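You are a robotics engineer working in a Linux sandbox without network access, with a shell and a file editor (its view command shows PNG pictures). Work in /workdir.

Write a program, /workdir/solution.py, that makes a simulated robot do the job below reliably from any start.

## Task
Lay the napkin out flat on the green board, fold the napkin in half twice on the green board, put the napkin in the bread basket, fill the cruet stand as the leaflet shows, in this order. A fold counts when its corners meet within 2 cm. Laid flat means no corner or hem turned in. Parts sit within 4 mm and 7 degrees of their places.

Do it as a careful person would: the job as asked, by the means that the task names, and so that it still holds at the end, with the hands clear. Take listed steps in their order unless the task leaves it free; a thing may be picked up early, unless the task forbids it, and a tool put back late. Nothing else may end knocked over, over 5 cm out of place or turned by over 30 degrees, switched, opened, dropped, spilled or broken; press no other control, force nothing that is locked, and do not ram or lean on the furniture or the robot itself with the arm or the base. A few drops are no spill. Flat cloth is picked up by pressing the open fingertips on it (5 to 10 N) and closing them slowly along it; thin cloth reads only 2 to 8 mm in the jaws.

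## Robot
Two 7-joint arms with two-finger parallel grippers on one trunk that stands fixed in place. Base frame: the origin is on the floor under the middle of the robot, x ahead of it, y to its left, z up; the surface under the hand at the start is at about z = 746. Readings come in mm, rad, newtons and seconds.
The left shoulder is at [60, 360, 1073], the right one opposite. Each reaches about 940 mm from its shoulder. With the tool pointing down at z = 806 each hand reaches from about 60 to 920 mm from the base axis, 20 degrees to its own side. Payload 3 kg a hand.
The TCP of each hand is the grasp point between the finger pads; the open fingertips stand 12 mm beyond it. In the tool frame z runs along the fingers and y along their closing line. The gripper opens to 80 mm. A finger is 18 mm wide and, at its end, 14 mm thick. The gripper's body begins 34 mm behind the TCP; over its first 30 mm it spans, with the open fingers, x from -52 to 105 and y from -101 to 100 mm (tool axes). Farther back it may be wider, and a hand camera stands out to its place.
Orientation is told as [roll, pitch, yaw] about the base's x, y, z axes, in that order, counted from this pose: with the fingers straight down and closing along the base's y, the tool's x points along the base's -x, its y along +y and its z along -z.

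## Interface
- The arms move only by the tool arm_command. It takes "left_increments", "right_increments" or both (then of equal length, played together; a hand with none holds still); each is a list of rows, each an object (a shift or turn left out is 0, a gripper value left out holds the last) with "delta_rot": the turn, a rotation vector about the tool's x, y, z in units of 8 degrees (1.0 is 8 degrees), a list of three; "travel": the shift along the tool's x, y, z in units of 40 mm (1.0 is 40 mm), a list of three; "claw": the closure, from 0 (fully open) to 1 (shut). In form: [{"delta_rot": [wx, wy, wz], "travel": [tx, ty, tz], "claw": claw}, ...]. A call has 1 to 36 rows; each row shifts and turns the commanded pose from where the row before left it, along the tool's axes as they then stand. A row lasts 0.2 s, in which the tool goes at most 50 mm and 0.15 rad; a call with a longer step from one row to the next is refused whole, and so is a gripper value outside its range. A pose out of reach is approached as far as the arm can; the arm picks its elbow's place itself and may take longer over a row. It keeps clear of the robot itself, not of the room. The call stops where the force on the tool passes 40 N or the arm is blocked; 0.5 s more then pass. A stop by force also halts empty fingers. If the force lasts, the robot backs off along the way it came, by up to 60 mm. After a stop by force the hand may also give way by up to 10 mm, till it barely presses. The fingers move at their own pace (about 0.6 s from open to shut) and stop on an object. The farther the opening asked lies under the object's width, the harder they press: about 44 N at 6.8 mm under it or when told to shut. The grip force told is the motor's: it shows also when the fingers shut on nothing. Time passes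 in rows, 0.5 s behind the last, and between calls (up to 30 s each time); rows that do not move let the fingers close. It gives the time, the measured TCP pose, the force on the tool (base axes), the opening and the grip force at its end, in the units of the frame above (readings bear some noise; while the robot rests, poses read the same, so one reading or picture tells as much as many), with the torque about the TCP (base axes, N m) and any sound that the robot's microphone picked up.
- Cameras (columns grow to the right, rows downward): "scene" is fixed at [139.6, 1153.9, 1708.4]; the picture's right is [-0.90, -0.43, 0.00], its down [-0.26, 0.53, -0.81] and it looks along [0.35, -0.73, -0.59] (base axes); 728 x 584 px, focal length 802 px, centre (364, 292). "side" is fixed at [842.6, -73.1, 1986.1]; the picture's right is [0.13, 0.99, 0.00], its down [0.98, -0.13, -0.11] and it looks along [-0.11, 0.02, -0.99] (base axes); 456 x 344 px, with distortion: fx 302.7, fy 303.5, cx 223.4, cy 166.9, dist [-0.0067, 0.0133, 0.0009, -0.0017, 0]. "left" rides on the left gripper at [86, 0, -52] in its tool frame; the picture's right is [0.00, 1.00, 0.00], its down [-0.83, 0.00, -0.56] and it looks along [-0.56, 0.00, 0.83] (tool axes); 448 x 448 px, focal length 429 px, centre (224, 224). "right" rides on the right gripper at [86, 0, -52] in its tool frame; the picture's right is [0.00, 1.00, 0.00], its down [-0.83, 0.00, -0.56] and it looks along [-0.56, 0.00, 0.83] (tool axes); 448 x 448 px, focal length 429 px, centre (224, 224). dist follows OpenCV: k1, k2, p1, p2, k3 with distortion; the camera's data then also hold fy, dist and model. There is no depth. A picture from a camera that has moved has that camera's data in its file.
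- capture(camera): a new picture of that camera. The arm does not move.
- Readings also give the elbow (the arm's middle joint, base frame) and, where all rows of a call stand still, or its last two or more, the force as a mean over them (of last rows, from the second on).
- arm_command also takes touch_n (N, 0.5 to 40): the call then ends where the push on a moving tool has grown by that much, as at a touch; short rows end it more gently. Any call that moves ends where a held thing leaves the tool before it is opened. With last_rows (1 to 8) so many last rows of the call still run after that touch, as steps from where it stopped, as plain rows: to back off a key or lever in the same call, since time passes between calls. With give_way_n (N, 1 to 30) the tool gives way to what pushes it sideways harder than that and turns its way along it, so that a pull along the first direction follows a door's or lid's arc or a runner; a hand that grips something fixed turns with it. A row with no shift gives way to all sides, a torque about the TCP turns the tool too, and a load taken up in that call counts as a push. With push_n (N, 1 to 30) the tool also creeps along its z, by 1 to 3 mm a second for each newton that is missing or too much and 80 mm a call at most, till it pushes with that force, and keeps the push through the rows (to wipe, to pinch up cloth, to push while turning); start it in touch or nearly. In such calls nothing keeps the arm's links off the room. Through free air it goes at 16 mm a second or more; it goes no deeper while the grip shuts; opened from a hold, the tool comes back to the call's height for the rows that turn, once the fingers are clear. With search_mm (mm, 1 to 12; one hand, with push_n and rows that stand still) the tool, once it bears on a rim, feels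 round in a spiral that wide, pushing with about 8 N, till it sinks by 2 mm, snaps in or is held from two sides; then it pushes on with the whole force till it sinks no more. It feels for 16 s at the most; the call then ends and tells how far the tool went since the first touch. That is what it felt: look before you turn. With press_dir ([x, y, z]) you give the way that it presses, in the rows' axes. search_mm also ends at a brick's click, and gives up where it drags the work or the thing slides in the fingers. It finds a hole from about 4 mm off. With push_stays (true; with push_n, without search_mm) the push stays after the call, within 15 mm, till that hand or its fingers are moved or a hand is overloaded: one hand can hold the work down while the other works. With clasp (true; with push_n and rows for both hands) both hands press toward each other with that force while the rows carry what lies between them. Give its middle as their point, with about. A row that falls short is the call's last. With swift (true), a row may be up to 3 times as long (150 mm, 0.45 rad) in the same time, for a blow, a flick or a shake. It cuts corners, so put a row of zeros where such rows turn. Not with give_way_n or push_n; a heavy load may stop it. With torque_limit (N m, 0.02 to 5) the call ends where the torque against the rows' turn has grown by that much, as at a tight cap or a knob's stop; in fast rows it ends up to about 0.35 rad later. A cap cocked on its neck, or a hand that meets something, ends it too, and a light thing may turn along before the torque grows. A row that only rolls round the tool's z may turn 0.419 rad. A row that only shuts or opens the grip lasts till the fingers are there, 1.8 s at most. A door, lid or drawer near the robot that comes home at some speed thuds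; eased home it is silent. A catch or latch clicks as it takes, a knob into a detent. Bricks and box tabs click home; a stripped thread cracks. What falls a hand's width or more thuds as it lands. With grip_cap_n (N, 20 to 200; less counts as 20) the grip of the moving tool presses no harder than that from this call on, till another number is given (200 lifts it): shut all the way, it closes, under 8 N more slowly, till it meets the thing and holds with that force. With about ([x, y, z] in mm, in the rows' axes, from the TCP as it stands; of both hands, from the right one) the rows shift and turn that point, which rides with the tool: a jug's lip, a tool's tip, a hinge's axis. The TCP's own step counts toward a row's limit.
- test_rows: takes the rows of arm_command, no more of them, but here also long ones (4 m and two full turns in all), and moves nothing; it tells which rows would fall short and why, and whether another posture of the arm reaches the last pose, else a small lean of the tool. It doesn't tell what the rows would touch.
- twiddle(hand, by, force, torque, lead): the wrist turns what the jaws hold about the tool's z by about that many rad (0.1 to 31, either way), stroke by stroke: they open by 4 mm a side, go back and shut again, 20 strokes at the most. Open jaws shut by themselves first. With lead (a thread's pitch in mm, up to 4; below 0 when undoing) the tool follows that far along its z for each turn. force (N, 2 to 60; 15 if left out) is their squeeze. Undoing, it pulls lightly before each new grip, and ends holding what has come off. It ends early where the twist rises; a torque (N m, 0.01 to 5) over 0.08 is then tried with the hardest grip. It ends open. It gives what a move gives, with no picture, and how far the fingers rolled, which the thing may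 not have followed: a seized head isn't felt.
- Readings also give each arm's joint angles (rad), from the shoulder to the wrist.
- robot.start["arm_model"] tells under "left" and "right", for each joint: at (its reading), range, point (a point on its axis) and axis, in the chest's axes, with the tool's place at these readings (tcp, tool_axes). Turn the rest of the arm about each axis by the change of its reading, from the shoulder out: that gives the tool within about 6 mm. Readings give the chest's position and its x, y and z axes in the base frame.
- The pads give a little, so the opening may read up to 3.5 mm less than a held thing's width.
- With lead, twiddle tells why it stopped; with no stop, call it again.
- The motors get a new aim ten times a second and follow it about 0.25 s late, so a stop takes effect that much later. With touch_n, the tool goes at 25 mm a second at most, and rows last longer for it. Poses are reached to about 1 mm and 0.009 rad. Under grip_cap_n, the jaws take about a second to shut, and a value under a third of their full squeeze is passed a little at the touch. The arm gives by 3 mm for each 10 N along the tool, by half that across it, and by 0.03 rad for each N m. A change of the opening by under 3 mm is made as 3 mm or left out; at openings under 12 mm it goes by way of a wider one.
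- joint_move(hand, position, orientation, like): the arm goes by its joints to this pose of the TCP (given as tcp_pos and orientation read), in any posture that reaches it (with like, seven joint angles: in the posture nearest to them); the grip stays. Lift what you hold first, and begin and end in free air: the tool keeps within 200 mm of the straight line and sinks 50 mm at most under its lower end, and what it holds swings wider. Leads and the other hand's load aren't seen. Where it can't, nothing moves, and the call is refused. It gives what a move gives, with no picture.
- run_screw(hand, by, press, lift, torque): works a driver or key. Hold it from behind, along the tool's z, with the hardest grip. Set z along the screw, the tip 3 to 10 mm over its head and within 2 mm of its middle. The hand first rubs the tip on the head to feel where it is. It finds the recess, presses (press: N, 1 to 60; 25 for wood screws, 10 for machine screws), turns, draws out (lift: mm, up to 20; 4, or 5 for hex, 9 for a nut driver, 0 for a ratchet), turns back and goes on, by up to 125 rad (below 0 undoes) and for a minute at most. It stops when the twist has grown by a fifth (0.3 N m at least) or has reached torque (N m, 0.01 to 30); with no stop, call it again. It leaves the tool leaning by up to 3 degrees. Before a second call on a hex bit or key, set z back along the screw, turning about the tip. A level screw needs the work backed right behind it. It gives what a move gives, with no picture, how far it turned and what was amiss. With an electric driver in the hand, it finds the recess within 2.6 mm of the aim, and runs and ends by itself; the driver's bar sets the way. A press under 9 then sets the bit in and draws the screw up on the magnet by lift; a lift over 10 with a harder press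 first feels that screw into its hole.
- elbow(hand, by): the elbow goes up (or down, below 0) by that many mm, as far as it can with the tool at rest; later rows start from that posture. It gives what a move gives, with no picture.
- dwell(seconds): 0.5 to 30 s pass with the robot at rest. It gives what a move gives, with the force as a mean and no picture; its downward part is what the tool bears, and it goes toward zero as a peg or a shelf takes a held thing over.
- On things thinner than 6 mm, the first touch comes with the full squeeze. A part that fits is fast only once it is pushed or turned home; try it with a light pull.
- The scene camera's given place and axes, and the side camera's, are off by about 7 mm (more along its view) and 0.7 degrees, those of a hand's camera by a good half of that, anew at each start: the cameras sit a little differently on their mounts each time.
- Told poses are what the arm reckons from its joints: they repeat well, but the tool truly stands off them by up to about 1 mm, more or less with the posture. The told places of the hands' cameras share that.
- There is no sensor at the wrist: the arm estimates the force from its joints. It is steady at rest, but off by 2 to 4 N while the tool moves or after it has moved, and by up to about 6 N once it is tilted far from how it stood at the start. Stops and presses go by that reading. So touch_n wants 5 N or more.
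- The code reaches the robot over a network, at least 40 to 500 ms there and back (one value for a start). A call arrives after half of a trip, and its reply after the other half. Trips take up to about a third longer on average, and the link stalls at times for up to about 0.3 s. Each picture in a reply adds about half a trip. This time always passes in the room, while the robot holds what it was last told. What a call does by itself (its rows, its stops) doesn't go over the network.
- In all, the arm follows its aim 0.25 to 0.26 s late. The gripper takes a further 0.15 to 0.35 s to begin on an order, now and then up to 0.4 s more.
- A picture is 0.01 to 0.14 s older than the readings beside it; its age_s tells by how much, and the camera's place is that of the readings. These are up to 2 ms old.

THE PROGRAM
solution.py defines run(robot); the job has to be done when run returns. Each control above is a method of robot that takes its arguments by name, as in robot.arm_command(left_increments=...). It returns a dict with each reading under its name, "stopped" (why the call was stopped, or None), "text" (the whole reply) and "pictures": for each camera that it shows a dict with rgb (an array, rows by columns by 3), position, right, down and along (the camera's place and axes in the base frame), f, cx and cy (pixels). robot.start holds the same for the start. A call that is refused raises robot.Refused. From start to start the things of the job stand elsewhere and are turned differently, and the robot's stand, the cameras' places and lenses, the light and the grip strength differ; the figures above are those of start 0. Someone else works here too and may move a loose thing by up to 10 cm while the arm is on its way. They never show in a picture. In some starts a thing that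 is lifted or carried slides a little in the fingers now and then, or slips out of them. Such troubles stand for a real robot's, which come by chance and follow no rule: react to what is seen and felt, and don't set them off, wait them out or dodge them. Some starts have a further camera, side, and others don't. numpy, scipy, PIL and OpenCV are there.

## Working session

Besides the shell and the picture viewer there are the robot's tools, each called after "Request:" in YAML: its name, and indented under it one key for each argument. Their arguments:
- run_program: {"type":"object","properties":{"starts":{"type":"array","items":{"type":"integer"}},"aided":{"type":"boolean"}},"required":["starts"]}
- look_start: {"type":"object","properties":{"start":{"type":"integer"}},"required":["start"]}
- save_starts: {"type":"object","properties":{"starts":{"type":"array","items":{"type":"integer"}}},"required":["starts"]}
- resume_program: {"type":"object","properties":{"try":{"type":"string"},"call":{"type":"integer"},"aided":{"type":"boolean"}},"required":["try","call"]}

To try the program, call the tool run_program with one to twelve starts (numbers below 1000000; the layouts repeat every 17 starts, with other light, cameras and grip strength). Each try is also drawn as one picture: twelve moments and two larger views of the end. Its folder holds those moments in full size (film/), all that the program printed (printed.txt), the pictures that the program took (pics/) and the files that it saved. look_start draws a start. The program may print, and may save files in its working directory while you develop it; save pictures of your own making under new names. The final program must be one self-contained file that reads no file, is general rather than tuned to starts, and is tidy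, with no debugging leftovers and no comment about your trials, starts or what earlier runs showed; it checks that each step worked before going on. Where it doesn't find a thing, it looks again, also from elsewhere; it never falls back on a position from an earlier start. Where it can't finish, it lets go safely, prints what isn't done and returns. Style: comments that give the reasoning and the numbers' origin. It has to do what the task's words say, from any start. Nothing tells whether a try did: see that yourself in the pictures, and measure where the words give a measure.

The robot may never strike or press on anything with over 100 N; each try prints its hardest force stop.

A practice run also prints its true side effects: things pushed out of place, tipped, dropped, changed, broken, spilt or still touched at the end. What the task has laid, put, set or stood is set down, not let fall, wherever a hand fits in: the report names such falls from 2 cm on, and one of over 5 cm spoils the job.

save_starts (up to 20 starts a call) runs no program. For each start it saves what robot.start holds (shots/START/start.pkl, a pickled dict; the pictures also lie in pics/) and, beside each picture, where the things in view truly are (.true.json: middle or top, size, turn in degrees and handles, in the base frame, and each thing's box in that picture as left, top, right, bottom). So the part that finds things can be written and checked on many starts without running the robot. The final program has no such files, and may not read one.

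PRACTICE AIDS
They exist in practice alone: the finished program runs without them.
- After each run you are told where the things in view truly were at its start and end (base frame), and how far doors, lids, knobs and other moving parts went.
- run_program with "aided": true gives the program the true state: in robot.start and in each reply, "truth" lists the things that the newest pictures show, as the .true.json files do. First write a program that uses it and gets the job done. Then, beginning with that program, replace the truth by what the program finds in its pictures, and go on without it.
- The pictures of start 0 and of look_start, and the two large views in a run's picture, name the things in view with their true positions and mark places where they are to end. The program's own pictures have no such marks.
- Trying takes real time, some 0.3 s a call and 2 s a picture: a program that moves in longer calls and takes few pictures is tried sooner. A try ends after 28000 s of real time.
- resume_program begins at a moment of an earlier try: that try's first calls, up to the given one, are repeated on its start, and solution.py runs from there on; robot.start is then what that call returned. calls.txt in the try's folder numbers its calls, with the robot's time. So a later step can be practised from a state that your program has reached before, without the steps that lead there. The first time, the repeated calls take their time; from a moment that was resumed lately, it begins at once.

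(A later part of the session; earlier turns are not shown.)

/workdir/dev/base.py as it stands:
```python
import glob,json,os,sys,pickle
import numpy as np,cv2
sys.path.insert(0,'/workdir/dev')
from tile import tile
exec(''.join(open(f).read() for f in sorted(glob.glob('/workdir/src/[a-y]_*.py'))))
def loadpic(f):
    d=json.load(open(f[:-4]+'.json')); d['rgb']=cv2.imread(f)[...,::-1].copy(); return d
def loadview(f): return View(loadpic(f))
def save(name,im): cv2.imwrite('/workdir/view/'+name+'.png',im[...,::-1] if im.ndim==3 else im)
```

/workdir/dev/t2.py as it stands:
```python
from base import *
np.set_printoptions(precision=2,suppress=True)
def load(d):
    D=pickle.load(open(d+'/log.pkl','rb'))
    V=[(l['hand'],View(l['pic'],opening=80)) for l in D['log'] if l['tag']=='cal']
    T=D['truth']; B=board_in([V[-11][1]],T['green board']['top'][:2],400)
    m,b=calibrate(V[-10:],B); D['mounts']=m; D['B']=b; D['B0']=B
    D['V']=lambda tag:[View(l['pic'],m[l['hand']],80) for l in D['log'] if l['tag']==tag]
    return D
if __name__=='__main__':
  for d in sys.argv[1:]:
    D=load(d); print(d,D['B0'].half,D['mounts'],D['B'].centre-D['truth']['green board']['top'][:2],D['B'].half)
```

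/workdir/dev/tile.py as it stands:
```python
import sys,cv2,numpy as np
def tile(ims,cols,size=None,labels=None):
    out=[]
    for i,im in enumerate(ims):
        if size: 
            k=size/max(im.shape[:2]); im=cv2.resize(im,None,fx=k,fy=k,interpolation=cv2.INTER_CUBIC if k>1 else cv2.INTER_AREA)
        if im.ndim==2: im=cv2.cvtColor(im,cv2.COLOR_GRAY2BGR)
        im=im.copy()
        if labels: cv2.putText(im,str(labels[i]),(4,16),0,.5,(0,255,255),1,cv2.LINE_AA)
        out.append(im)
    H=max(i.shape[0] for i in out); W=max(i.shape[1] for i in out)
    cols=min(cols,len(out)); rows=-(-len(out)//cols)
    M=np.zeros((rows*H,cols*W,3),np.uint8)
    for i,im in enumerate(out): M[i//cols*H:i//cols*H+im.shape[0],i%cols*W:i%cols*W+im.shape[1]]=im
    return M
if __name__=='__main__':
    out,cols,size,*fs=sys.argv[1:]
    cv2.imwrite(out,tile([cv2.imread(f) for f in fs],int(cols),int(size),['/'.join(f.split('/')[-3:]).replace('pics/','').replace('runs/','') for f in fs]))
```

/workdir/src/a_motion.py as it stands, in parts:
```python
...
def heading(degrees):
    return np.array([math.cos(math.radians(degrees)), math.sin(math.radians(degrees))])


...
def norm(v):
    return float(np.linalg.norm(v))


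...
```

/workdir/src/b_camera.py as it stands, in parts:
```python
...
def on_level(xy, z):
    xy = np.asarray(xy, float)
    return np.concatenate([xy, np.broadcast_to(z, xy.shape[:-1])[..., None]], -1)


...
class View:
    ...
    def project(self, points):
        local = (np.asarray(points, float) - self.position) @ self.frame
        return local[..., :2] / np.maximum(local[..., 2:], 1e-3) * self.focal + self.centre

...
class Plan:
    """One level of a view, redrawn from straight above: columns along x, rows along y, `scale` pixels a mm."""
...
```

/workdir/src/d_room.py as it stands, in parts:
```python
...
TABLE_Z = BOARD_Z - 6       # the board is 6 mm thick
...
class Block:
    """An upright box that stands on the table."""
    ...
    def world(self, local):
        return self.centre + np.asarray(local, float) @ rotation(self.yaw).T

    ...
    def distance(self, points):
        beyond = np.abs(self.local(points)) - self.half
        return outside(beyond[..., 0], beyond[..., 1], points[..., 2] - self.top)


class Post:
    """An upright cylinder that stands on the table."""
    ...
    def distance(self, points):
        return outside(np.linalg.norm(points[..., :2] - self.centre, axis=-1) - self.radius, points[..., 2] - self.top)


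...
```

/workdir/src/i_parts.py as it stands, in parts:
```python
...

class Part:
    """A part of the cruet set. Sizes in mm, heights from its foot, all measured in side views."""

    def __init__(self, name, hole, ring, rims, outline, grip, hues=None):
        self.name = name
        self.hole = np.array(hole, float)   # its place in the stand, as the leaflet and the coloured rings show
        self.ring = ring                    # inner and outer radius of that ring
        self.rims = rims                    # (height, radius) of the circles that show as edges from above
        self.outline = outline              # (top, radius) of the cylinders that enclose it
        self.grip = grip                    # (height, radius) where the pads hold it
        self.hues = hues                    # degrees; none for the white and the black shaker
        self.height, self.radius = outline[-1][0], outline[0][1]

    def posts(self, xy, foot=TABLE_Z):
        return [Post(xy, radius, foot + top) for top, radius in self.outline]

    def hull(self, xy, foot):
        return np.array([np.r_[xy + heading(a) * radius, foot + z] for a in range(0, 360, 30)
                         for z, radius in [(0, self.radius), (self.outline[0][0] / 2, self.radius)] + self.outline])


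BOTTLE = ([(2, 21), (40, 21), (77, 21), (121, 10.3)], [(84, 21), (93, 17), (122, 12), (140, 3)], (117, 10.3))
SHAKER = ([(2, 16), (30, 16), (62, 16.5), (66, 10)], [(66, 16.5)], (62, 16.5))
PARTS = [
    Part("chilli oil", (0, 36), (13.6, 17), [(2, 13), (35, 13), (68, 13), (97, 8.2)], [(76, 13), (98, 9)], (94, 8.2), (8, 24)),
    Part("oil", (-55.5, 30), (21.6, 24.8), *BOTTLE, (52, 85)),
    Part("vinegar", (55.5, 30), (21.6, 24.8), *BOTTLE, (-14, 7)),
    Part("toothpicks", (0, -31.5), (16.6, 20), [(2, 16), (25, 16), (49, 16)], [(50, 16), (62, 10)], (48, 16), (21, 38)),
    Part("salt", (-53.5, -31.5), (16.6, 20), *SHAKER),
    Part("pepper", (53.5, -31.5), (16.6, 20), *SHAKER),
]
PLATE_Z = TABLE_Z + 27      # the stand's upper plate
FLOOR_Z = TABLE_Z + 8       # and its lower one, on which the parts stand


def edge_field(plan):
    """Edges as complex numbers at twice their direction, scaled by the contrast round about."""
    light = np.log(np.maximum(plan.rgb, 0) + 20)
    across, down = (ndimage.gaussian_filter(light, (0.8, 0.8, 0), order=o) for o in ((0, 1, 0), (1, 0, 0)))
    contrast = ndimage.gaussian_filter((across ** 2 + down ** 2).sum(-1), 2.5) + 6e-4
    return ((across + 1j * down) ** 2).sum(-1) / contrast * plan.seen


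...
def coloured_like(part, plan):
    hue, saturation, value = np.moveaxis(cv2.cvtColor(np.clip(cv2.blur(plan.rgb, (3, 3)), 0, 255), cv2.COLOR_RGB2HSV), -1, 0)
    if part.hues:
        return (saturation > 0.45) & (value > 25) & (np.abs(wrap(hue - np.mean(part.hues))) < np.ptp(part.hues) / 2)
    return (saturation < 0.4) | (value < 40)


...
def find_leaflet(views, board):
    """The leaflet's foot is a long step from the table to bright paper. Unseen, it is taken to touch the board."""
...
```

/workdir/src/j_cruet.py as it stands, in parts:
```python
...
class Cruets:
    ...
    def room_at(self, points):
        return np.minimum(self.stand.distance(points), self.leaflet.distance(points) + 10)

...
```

```bash
cd /workdir; python3 dev/tile.py view/a.png 6 260 $(for s in 20 42 47 40; do ls runs/063_start$s/pics/*left.png | tail -6; done); python3 - <<'E'
import pickle
D=pickle.load(open('/workdir/runs/063_start47/log.pkl','rb'))
print(D['truth']['oil cruet'],D['truth']['toothpick holder'])
E
```

```text
{'name': 'oil cruet', 'centre': [440.0, 403.0, 761.0], 'size': [42.0, 42.0, 140.0], 'yaw': -138.0, 'tilt': 90, 'foot_top_z': [739.0, 783.0]} {'name': 'toothpick holder', 'centre': [403.0, 319.0, 760.0], 'size': [32.0, 32.0, 62.0], 'yaw': -163.0, 'tilt': 83, 'foot_top_z': [735.0, 784.0]}
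```

View /workdir/view/a.png

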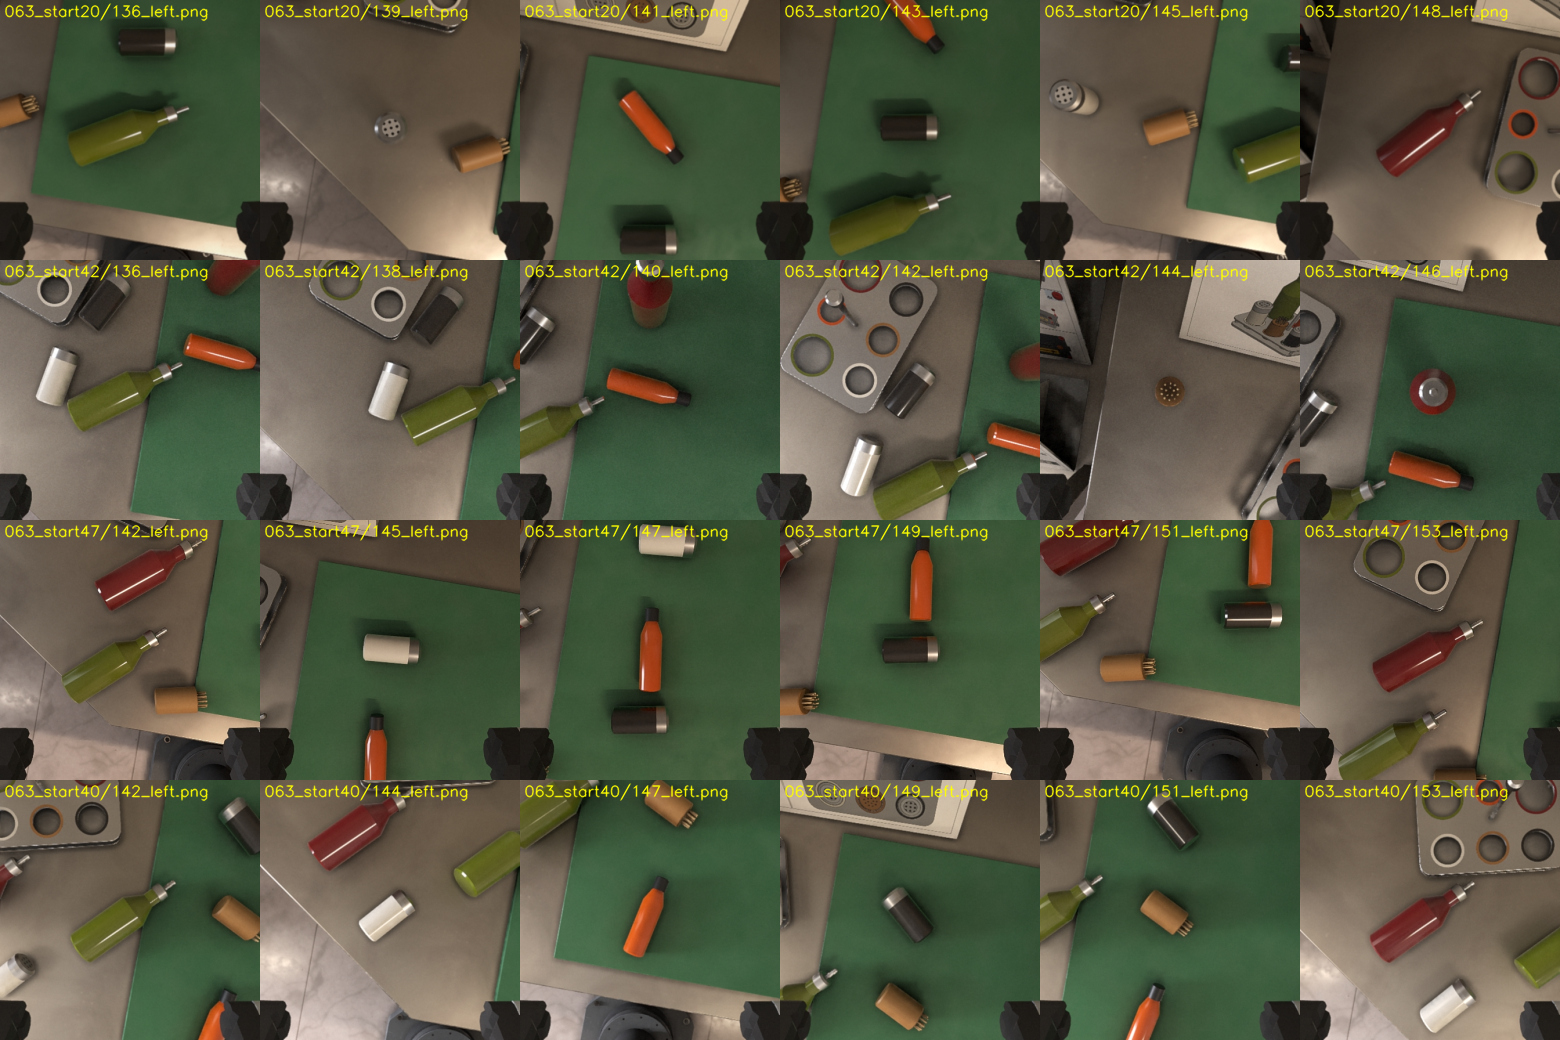

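```bash
cd /workdir && python3 - <<'E'
p='src/i_parts.py'; s=open(p).read()
a=s.index('class Part:'); b=s.index('PLATE_Z =')
s=s[:a]+'''class Part:
    """A part of the cruet set. Sizes in mm, heights from its foot, all measured in side views."""

    def __init__(self, name, hole, ring, rims, profile, grip, hues=None):
        self.name = name
        self.hole = np.array(hole, float)   # its place in the stand, as the leaflet and the coloured rings show
        self.ring = ring                    # inner and outer radius of that ring
        self.rims = rims                    # (height, radius) of the circles that show as edges from above
        self.profile = np.array(profile)    # (height, radius) up its side; the first stretch is the coloured body
        self.grip = grip                    # (height, radius) where the pads hold it
        self.hues = hues                    # degrees; none for the white and the black shaker
        self.height, self.radius = profile[-1][0], profile[0][1]

    def posts(self, xy, foot):
        return [Post(xy, max(low[1], high[1]), foot + high[0]) for low, high in zip(self.profile, self.profile[1:])]

    def hull(self, xy, foot):
        return np.array([np.r_[xy + heading(a) * radius, foot + z] for a in range(0, 360, 30)
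                         for z, radius in [*self.profile, self.profile[:2].mean(0)]])


BOTTLE = ([(2, 21), (40, 21), (77, 21), (121, 10.3)],
          [(0, 21), (77, 21), (88, 15), (97, 10), (121, 10.3), (123, 3), (140, 3)], (117, 10.3))
SHAKER = ([(2, 16), (30, 16), (62, 16.5), (66, 10)], [(0, 16), (52, 16), (62, 16.5), (66, 12)], (61, 16.5))
PARTS = [
    Part("chilli oil bottle", (0, 36), (13.6, 17), [(2, 13), (35, 13), (68, 13), (97, 8.2)],
         [(0, 13), (66, 13), (83, 8), (98, 8.2)], (94, 8.2), (8, 24)),
    Part("oil cruet", (-55.5, 30), (21.6, 24.8), *BOTTLE, (52, 85)),
    Part("vinegar cruet", (55.5, 30), (21.6, 24.8), *BOTTLE, (-14, 7)),
    Part("toothpick holder", (0, -31.5), (16.6, 20), [(2, 16), (25, 16), (49, 16)],
         [(0, 16), (49, 16), (50, 10), (62, 10)], (47, 16), (21, 38)),
    Part("salt shaker", (-53.5, -31.5), (16.6, 20), *SHAKER),
    Part("pepper shaker", (53.5, -31.5), (16.6, 20), *SHAKER),
]
SALT, PEPPER = PARTS[-2:]
'''+s[b:]
s+='''

def find_lying(part, views, centre, half, step, level=TABLE_Z, room_at=None):
    """Where a part may lie on its side: a block whose first axis runs from foot to cap, and how well it fits."""
    plans = [Plan(view, centre, half, level + part.radius) for view in views]
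    weight = np.maximum(sum(plan.seen for plan in plans), 1)
    field = sum(edge_field(plan) for plan in plans) / weight
    colour = 0.0
    for plan in plans:
        light = cv2.blur(plan.rgb.max(-1), (3, 3))
        light /= np.maximum(cv2.medianBlur(light.clip(0, 255).astype(np.uint8), 121), 1)
        shade = light > 1.15 if part is SALT else light < 0.8 if part is PEPPER else True
        colour = colour + (coloured_like(part, plan) & shade & plan.seen) / weight
    # The template: both sides, the foot, and the line across where a shaker's or holder's body ends.
    side = part.profile - [part.height / 2, 0]
    lines = [side, side * [1, -1], side[0] * [[1, 1], [1, -1]]] + [side[1] * [[1, 1], [1, -1]]] * (part.height < 70)
    strokes = np.array([(a + (b - a) * k, b - a) for line in lines for a, b in zip(line, line[1:])
                        for k in np.arange(0.5, norm(b - a)) / norm(b - a)]) @ [1, 1j]
    body = np.array([u + 1j * v for u in np.arange(side[0, 0] + 2, side[1, 0] - 1, 2) for v in range(3 - part.radius, part.radius - 2, 2)])
    field, colour = ndimage.gaussian_filter(field, 0.7).astype(np.complex64), colour.astype(np.float32)
    inner = np.zeros(colour.shape, bool)
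    inner[72:-72, 72:-72] = True
    likely = cv2.blur(colour, (part.radius,) * 2) > 0.4
    rows, columns = np.nonzero(inner & likely & (room_at is None or room_at(on_level(plans[0].xy, TABLE_Z + 10)) > 8))
    rows, columns = rows[(rows + columns) % step == 0], columns[(rows + columns) % step == 0]
    best = 0.0, None
    for yaw in range(0, 360, 2 * step) if len(rows) else ():
        turn = np.exp(1j * math.radians(yaw))
        on_lines, on_body = ((rows[:, None] + (z * turn).imag.round().astype(int), columns[:, None] + (z * turn).real.round().astype(int))
                             for z in (strokes[::step, 0], body[::2 * step + 1]))
        edges = -(field[on_lines] @ np.exp(-2j * np.angle(strokes[::step, 1] * turn))).real / len(strokes[::step])
        score = edges * colour[on_body].mean(1)
        k = np.argmax(score)
        if score[k] > best[0]:
            best = score[k], Block(plans[0].xy[rows[k], columns[k]], yaw, (part.height / 2, part.radius), level + 2 * part.radius + 3)
    return best[1], best[0]
'''
open(p,'w').write(s)
E
cat > dev/t9.py <<'E'
from t2 import *
import time
for d in sys.argv[1:]:
    D=load(d); T=D['truth']; B=D['B']; V=D['V']('parts'); c=B.world((0,330)); t=time.time(); print(d)
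    st=Block(T['cruet stand']['centre'][:2],T['cruet stand']['yaw'],(88,60),767); L=find_leaflet(V,B); ims=[]
    for p in PARTS:
        tr=np.array(T[p.name]['centre'][:2]); t=time.time()
        b,sc=find_lying(p,V,c,420,3,room_at=lambda q:np.minimum(st.distance(q),L.distance(q)+10))
        print('  %-18s tilt%3d'%(p.name,T[p.name]['tilt']),b and (b.centre-tr).round(),b and b.yaw,round(sc,2),round(time.time()-t,1),end=' | ')
        C=D['V']('close '+p.name) or D['V']('hover '+p.name)
        if C:
            b,sc=find_lying(p,C,tr,95,1,746 if B.distance(np.r_[tr,0])<0 else 740); print(b and (b.centre-tr).round(),b and b.yaw,round(sc,2),end='')
            if b and T[p.name]['tilt']>40:
                im=C[0].rgb.copy(); cv2.arrowedLine(im,*[tuple(C[0].project(np.r_[b.world((k*p.height/2,0)),b.top-p.radius-3]).astype(int).tolist()) for k in (-1,1)],(0,255,255),1); ims.append(im[104:344,104:344])
        print()
    if ims: save('l'+d[-2:],tile(ims,6))
E
cd dev; (python3 t9.py ../runs/063_start{20,42} ../runs/059_start21 > /tmp/a.txt 2>&1 & python3 t9.py ../runs/063_start{47,40} ../runs/059_start30 > /tmp/b.txt 2>&1; wait); cat /tmp/a.txt /tmp/b.txt
```

```text
../runs/063_start20
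  chilli oil bottle  tilt 90 [3. 0.] 228 0.92 1.7 | [2. 1.] 228 1.67
  oil cruet          tilt 90 [ 1. -3.] 300 0.77 2.6 | Traceback (most recent call last):
  File "/workdir/dev/t9.py", line 12, in <module>
    b,sc=find_lying(p,C,tr,95,1,746 if B.distance(np.r_[tr,0])<0 else 740); print(b and (b.centre-tr).round(),b and b.yaw,round(sc,2),end='')
         ~~~~~~~~~~^^^^^^^^^^^^^^^^^^^^^^^^^^^^^^^^^^^^^^^^^^^^^^^^^^^^^^^
  File "<string>", line 870, in find_lying
IndexError: index 190 is out of bounds for axis 1 with size 190
../runs/063_start47
  chilli oil bottle  tilt 90 [1. 0.] 6 1.04 1.9 | [-2. -1.] 8 1.61
  oil cruet          tilt 90 [1. 0.] 312 0.87 2.3 | Traceback (most recent call last):
  File "/workdir/dev/t9.py", line 12, in <module>
    b,sc=find_lying(p,C,tr,95,1,746 if B.distance(np.r_[tr,0])<0 else 740); print(b and (b.centre-tr).round(),b and b.yaw,round(sc,2),end='')
         ~~~~~~~~~~^^^^^^^^^^^^^^^^^^^^^^^^^^^^^^^^^^^^^^^^^^^^^^^^^^^^^^^
  File "<string>", line 870, in find_lying
IndexError: index 190 is out of bounds for axis 1 with size 190
```

```bash
cd /workdir && sed -i 's/inner\[72:-72, 72:-72\]/inner[76:-76, 76:-76]/' src/i_parts.py && cd dev && sed -i 's/tr,95,1/tr,100,1/' t9.py; (python3 t9.py ../runs/063_start{20,42} ../runs/059_start21 > /tmp/a.txt 2>&1 & python3 t9.py ../runs/063_start{47,40} ../runs/059_start30 > /tmp/b.txt 2>&1; wait); cat /tmp/a.txt /tmp/b.txt; cd ..; python3 -c "
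import cv2,numpy as np
ims=[cv2.imread('view/l%d.png'%k) for k in (20,42,47,40)]
cv2.imwrite('view/a.png',np.vstack([np.pad(i,((0,0),(0,1440-i.shape[1]),(0,0))) for i in ims])[::1,::1])"
```

```text
../runs/063_start20
  chilli oil bottle  tilt 90 [3. 0.] 228 0.92 2.5 | [2. 1.] 228 1.67
  oil cruet          tilt 90 [ 1. -3.] 300 0.77 2.0 | [ 2. -2.] 300 1.3
  vinegar cruet      tilt 90 [ 2. -1.] 318 0.7 2.1 | [0. 0.] 318 0.89
  toothpick holder   tilt 90 [-6. 14.] 120 0.68 3.5 | [ 2. -1.] 298 1.09
  salt shaker        tilt  0 [-125. -318.] 270 0.76 3.3 | [1. 2.] 306 0.07
  pepper shaker      tilt 90 [-251. -106.] 270 0.81 3.4 | [ 3. -1.] 280 1.14
../runs/063_start42
  chilli oil bottle  tilt 90 [1. 0.] 264 0.79 2.2 | [-1.  2.] 264 1.79
  oil cruet          tilt 90 [-1.  0.] 306 0.92 1.8 | [-3.  3.] 306 1.1
  vinegar cruet      tilt  0 [ 4. -5.] 150 0.01 2.0 | [12. 15.] 36 0.04
  toothpick holder   tilt  0 [-2. -3.] 228 0.26 1.8 | [-15.  -4.] 188 0.23
  salt shaker        tilt 90 [-14.   3.] 168 0.96 2.6 | [0. 0.] 350 1.52
  pepper shaker      tilt 90 [200. 361.] 180 0.82 2.8 | [-12.   7.] 152 1.19
../runs/059_start21
  chilli oil bottle  tilt  0 [-8. -7.] 216 0.13 1.7 | [ 3. -7.] 120 0.52
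  oil cruet          tilt  0 [-10.  -6.] 258 0.03 1.4 | [-8.  5.] 136 0.31
  vinegar cruet      tilt  0 [ 0. -3.] 288 0.03 1.9 | 
  toothpick holder   tilt  0 [1. 0.] 252 0.2 2.6 | [  4. -10.] 294 0.42
  salt shaker        tilt  0 [-195.  -78.] 270 0.81 1.9 | [  4. -14.] 288 0.34
  pepper shaker      tilt  0 [-134.  -66.] 90 0.83 2.8 | [0. 1.] 118 0.22
../runs/063_start47
  chilli oil bottle  tilt 90 [1. 0.] 6 1.04 1.8 | [-2. -1.] 8 1.61
  oil cruet          tilt 90 [1. 0.] 312 0.87 2.6 | [-1.  1.] 312 0.86
  vinegar cruet      tilt 90 [1. 5.] 312 0.69 2.5 | [-3.  2.] 308 1.0
  toothpick holder   tilt 83 [-0.  2.] 282 0.81 2.0 | [-2.  4.] 284 0.99
  salt shaker        tilt 90 [2. 2.] 276 0.9 2.4 | [0. 1.] 274 1.61
  pepper shaker      tilt 90 [325. 546.] 0 0.84 2.8 | [ 0. -1.] 280 1.19
../runs/063_start40
  chilli oil bottle  tilt 90 [-5.  1.] 348 1.2 2.2 | [-1.  1.] 348 1.8
  oil cruet          tilt 90 [ 0. -1.] 318 0.7 2.1 | [1. 0.] 316 0.98
  vinegar cruet      tilt 90 [-1.  2.] 318 0.8 1.8 | [-2.  3.] 316 0.96
  toothpick holder   tilt 90 [1. 1.] 246 0.71 2.3 | [0. 0.] 244 1.42
  salt shaker        tilt 90 [-10.  10.] 138 1.28 2.7 | [-1.  2.] 318 1.6
  pepper shaker      tilt 90 [-136.  537.] 252 0.8 3.3 | [1. 1.] 50 1.0
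../runs/059_start30
  chilli oil bottle  tilt  0 [13.  1.] 180 0.14 1.8 | [  7. -15.] 294 0.51
  oil cruet          tilt  0 [-12. -18.] 234 0.11 2.2 | [-8.  9.] 132 0.39
  vinegar cruet      tilt  0 [ -8. -14.] 234 0.05 1.8 | 
  toothpick holder   tilt  0 [-12.  -6.] 186 0.44 1.2 | [  5. -10.] 294 0.46
  salt shaker        tilt  0 [-104.  -52.] 270 0.91 1.9 | [  5. -11.] 110 0.43
  pepper shaker      tilt  0 [283. 275.] 0 0.82 1.7 | [ 2. -4.] 290 0.25
```

View /workdir/view/a.png

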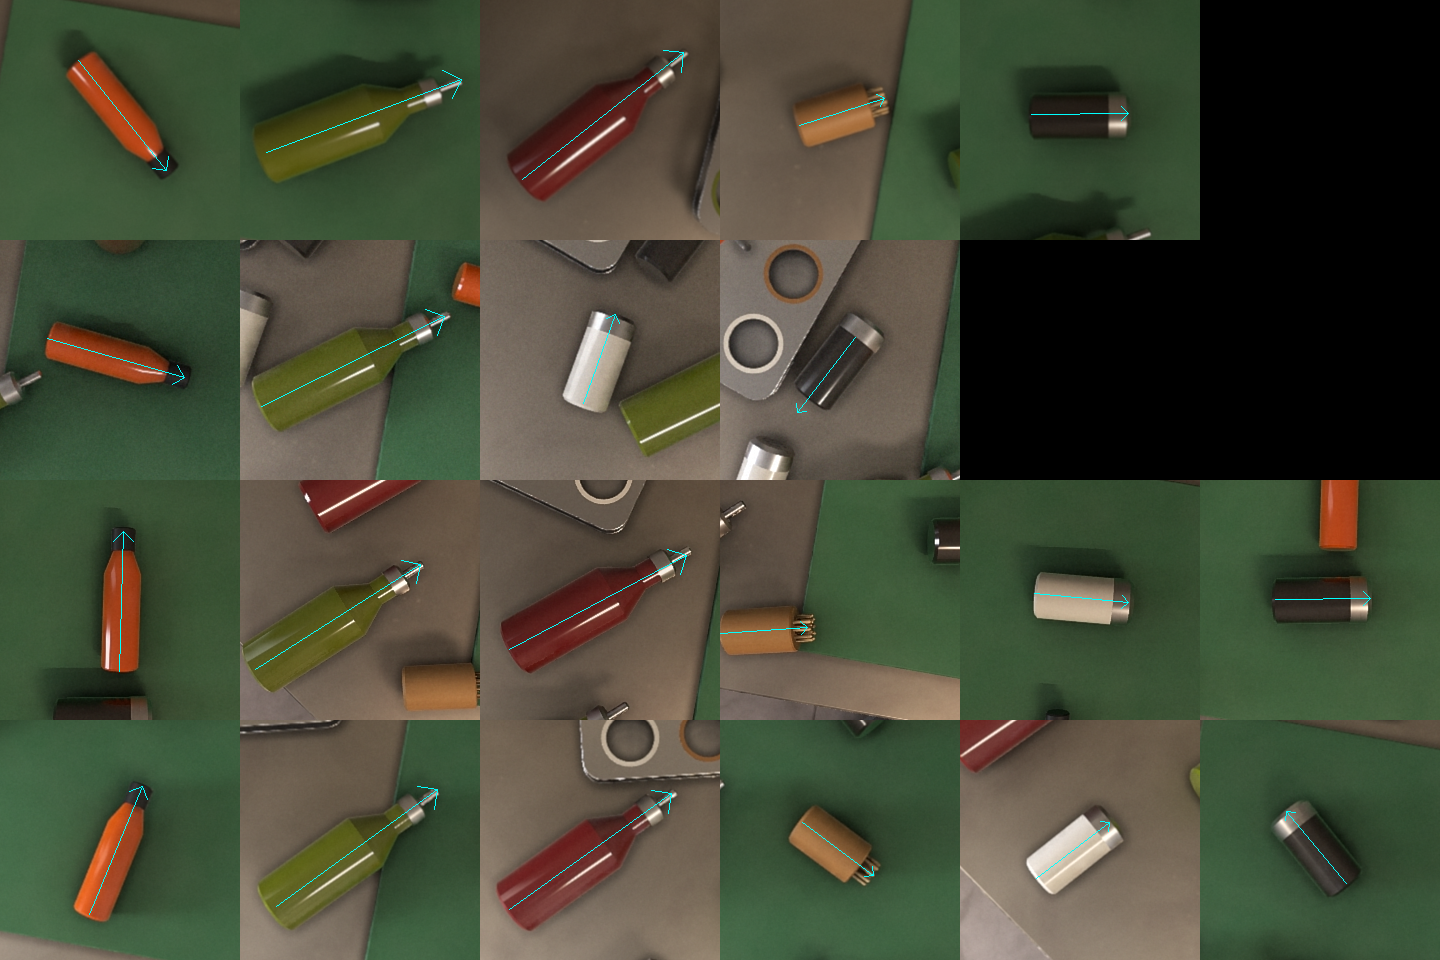

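```bash
cd /workdir && python3 - <<'E'
p='src/i_parts.py'; s=open(p).read()
a=s.index('def find_lying')
s=s[:a]+'''def find_lying(part, views, centre, half, step, level=TABLE_Z, room_at=None):
    """Where a part may lie on its side: a block whose first axis runs from foot to cap, and how well it fits (about 1)."""
    plans = [Plan(view, centre, half, level + part.radius) for view in views]
    weight = np.maximum(sum(plan.seen for plan in plans), 1)
    field = ndimage.gaussian_filter(sum(edge_field(plan) for plan in plans) / weight, 0.7)
    colour = 0.0
    for plan in plans:
        light = cv2.blur(plan.rgb.max(-1), (3, 3))
        light /= np.maximum(cv2.medianBlur(light.clip(0, 255).astype(np.uint8), 121), 1)
        shade = light > 1.15 if part is SALT else light < 0.8 if part is PEPPER else True
        colour = colour + (coloured_like(part, plan) & shade & plan.seen) / weight
    # The template, as complex numbers: both sides, the foot, and on a shaker the two ends of its cap.
    side = (part.profile - [part.height / 2, 0]) @ [1, 1j]
    lines = [side, side.conj()] + [[end, end.conjugate()] for end in side[[0] if part.hues else [0, 1, 3]]]
    lines = [np.array([(a + (b - a) * k, b - a) for a, b in zip(line, line[1:])
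                       for k in np.arange(0.5, abs(b - a), step) / abs(b - a)]).T for line in lines]
    body = (np.linspace(side[0].real + 3, side[1].real - 3, 8) + np.linspace(-0.7j, 0.7j, 5)[:, None] * part.radius).ravel()
    likely = (cv2.blur(colour, (part.radius,) * 2) > 0.4) & (np.abs(plans[0].xy - centre).max(-1) < half - 78)
    if room_at:
        likely &= room_at(on_level(plans[0].xy, TABLE_Z + 10)) > 8
    places = np.argwhere(likely & (np.indices(likely.shape).sum(0) % step == 0))

    def under(image, z):
        return image[places[:, :1] + z.imag.round().astype(int), places[:, 1:] + z.real.round().astype(int)]

    best = None, 0.0
    for yaw in range(0, 360, 2 * step) if len(places) else ():
        turn = np.exp(1j * math.radians(yaw))
        edges = [-(under(field, z * turn) @ np.exp(-2j * np.angle(way * turn))).real / len(z) for z, way in lines]
        # The geometric mean asks for every line: two long edges side by side are not enough.
        score = np.exp(np.log(np.maximum(edges, 0.02)).mean(0)) * under(colour, body * turn).mean(1)
        if score.max() > best[1]:
            best = Block(plans[0].xy[tuple(places[np.argmax(score)])], yaw, (part.height / 2, part.radius),
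                         level + 2 * part.radius), score.max()
    return best
'''
open(p,'w').write(s)
E
cd dev; sed -i 's/b.top-p.radius-3/b.top-p.radius/' t9.py; (python3 t9.py ../runs/063_start{20,42} ../runs/059_start21 > /tmp/a.txt 2>&1 & python3 t9.py ../runs/063_start{47,40} ../runs/059_start30 > /tmp/b.txt 2>&1; wait); cat /tmp/a.txt /tmp/b.txt
```

```text
../runs/063_start20
  chilli oil bottle  tilt 90 [3. 0.] 228 0.79 1.7 | [2. 1.] 228 1.61
  oil cruet          tilt 90 [-2.  3.] 300 0.66 2.8 | [-1.  3.] 300 1.16
  vinegar cruet      tilt 90 [-0.  1.] 318 0.64 2.6 | [-1.  3.] 320 0.93
  toothpick holder   tilt 90 [-1.  3.] 294 0.69 1.9 | [1. 1.] 298 1.16
  salt shaker        tilt  0 [-122.  264.] 282 0.22 5.1 | [8. 6.] 200 0.04
  pepper shaker      tilt 90 [3. 0.] 282 0.57 4.5 | [2. 0.] 280 1.09
../runs/063_start42
  chilli oil bottle  tilt 90 [-0.  1.] 264 0.67 2.5 | [-1.  2.] 264 1.75
  oil cruet          tilt 90 [-3.  5.] 306 0.57 3.8 | [-3.  4.] 306 1.11
  vinegar cruet      tilt  0 [ 7. -5.] 288 0.01 3.0 | [11. 13.] 36 0.03
  toothpick holder   tilt  0 [4. 6.] 54 0.29 2.2 | [-15.   1.] 172 0.29
  salt shaker        tilt 90 [-0.  1.] 348 0.59 3.8 | [-1.  0.] 350 0.99
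  pepper shaker      tilt 90 [-1. -2.] 336 0.29 3.2 | [-1.  0.] 330 1.06
../runs/059_start21
  chilli oil bottle  tilt  0 [9. 6.] 36 0.09 2.4 | [ 10. -18.] 120 0.48
  oil cruet          tilt  0 [ 6. -1.] 318 0.03 1.8 | [-4.  6.] 130 0.29
  vinegar cruet      tilt  0 [-4.  7.] 234 0.02 1.7 | 
  toothpick holder   tilt  0 [ 4. 12.] 72 0.21 1.9 | [  3. -10.] 294 0.47
  salt shaker        tilt  0 [-194.  -55.] 264 0.13 2.6 | [ 6. -9.] 304 0.27
  pepper shaker      tilt  0 [-135.  -71.] 90 0.25 3.6 | [-2.  0.] 124 0.15
../runs/063_start47
  chilli oil bottle  tilt 90 [ 2. -1.] 6 0.94 1.9 | [-2. -1.] 8 1.52
  oil cruet          tilt 90 [-2.  3.] 312 0.74 3.1 | [-2.  4.] 314 0.86
  vinegar cruet      tilt 90 [1. 2.] 306 0.63 3.0 | [-3.  2.] 308 1.03
  toothpick holder   tilt 83 [-0.  2.] 282 0.85 2.0 | [-2.  5.] 282 1.04
  salt shaker        tilt 90 [2. 2.] 276 0.45 3.9 | [0. 0.] 274 1.14
  pepper shaker      tilt 90 [-1.  2.] 282 0.63 4.0 | [0. 0.] 280 0.97
../runs/063_start40
  chilli oil bottle  tilt 90 [-5.  1.] 348 1.23 2.9 | [-3.  2.] 348 1.77
  oil cruet          tilt 90 [-2.  4.] 318 0.61 3.6 | [-2.  4.] 316 0.92
  vinegar cruet      tilt 90 [-3.  4.] 318 0.65 3.2 | [-3.  4.] 316 0.92
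  toothpick holder   tilt 90 [1. 1.] 246 0.82 2.6 | [1. 2.] 244 1.7
  salt shaker        tilt 90 [-3.  3.] 318 0.49 2.4 | [0. 1.] 316 0.96
  pepper shaker      tilt 90 [2. 0.] 48 0.44 4.5 | [2. 0.] 52 0.95
../runs/059_start30
  chilli oil bottle  tilt  0 [5. 0.] 180 0.14 1.7 | [  9. -17.] 120 0.43
  oil cruet          tilt  0 [-8. 11.] 84 0.06 1.9 | [-15.  18.] 130 0.38
  vinegar cruet      tilt  0 [ -9. -13.] 240 0.04 2.9 | 
  toothpick holder   tilt  0 [3. 3.] 48 0.47 1.7 | [  5. -10.] 294 0.53
  salt shaker        tilt  0 [-102.  -39.] 96 0.26 3.2 | [ 5. -9.] 296 0.35
  pepper shaker      tilt  0 [ 31. 278.] 276 0.25 1.5 | [-1.  3.] 126 0.18
```

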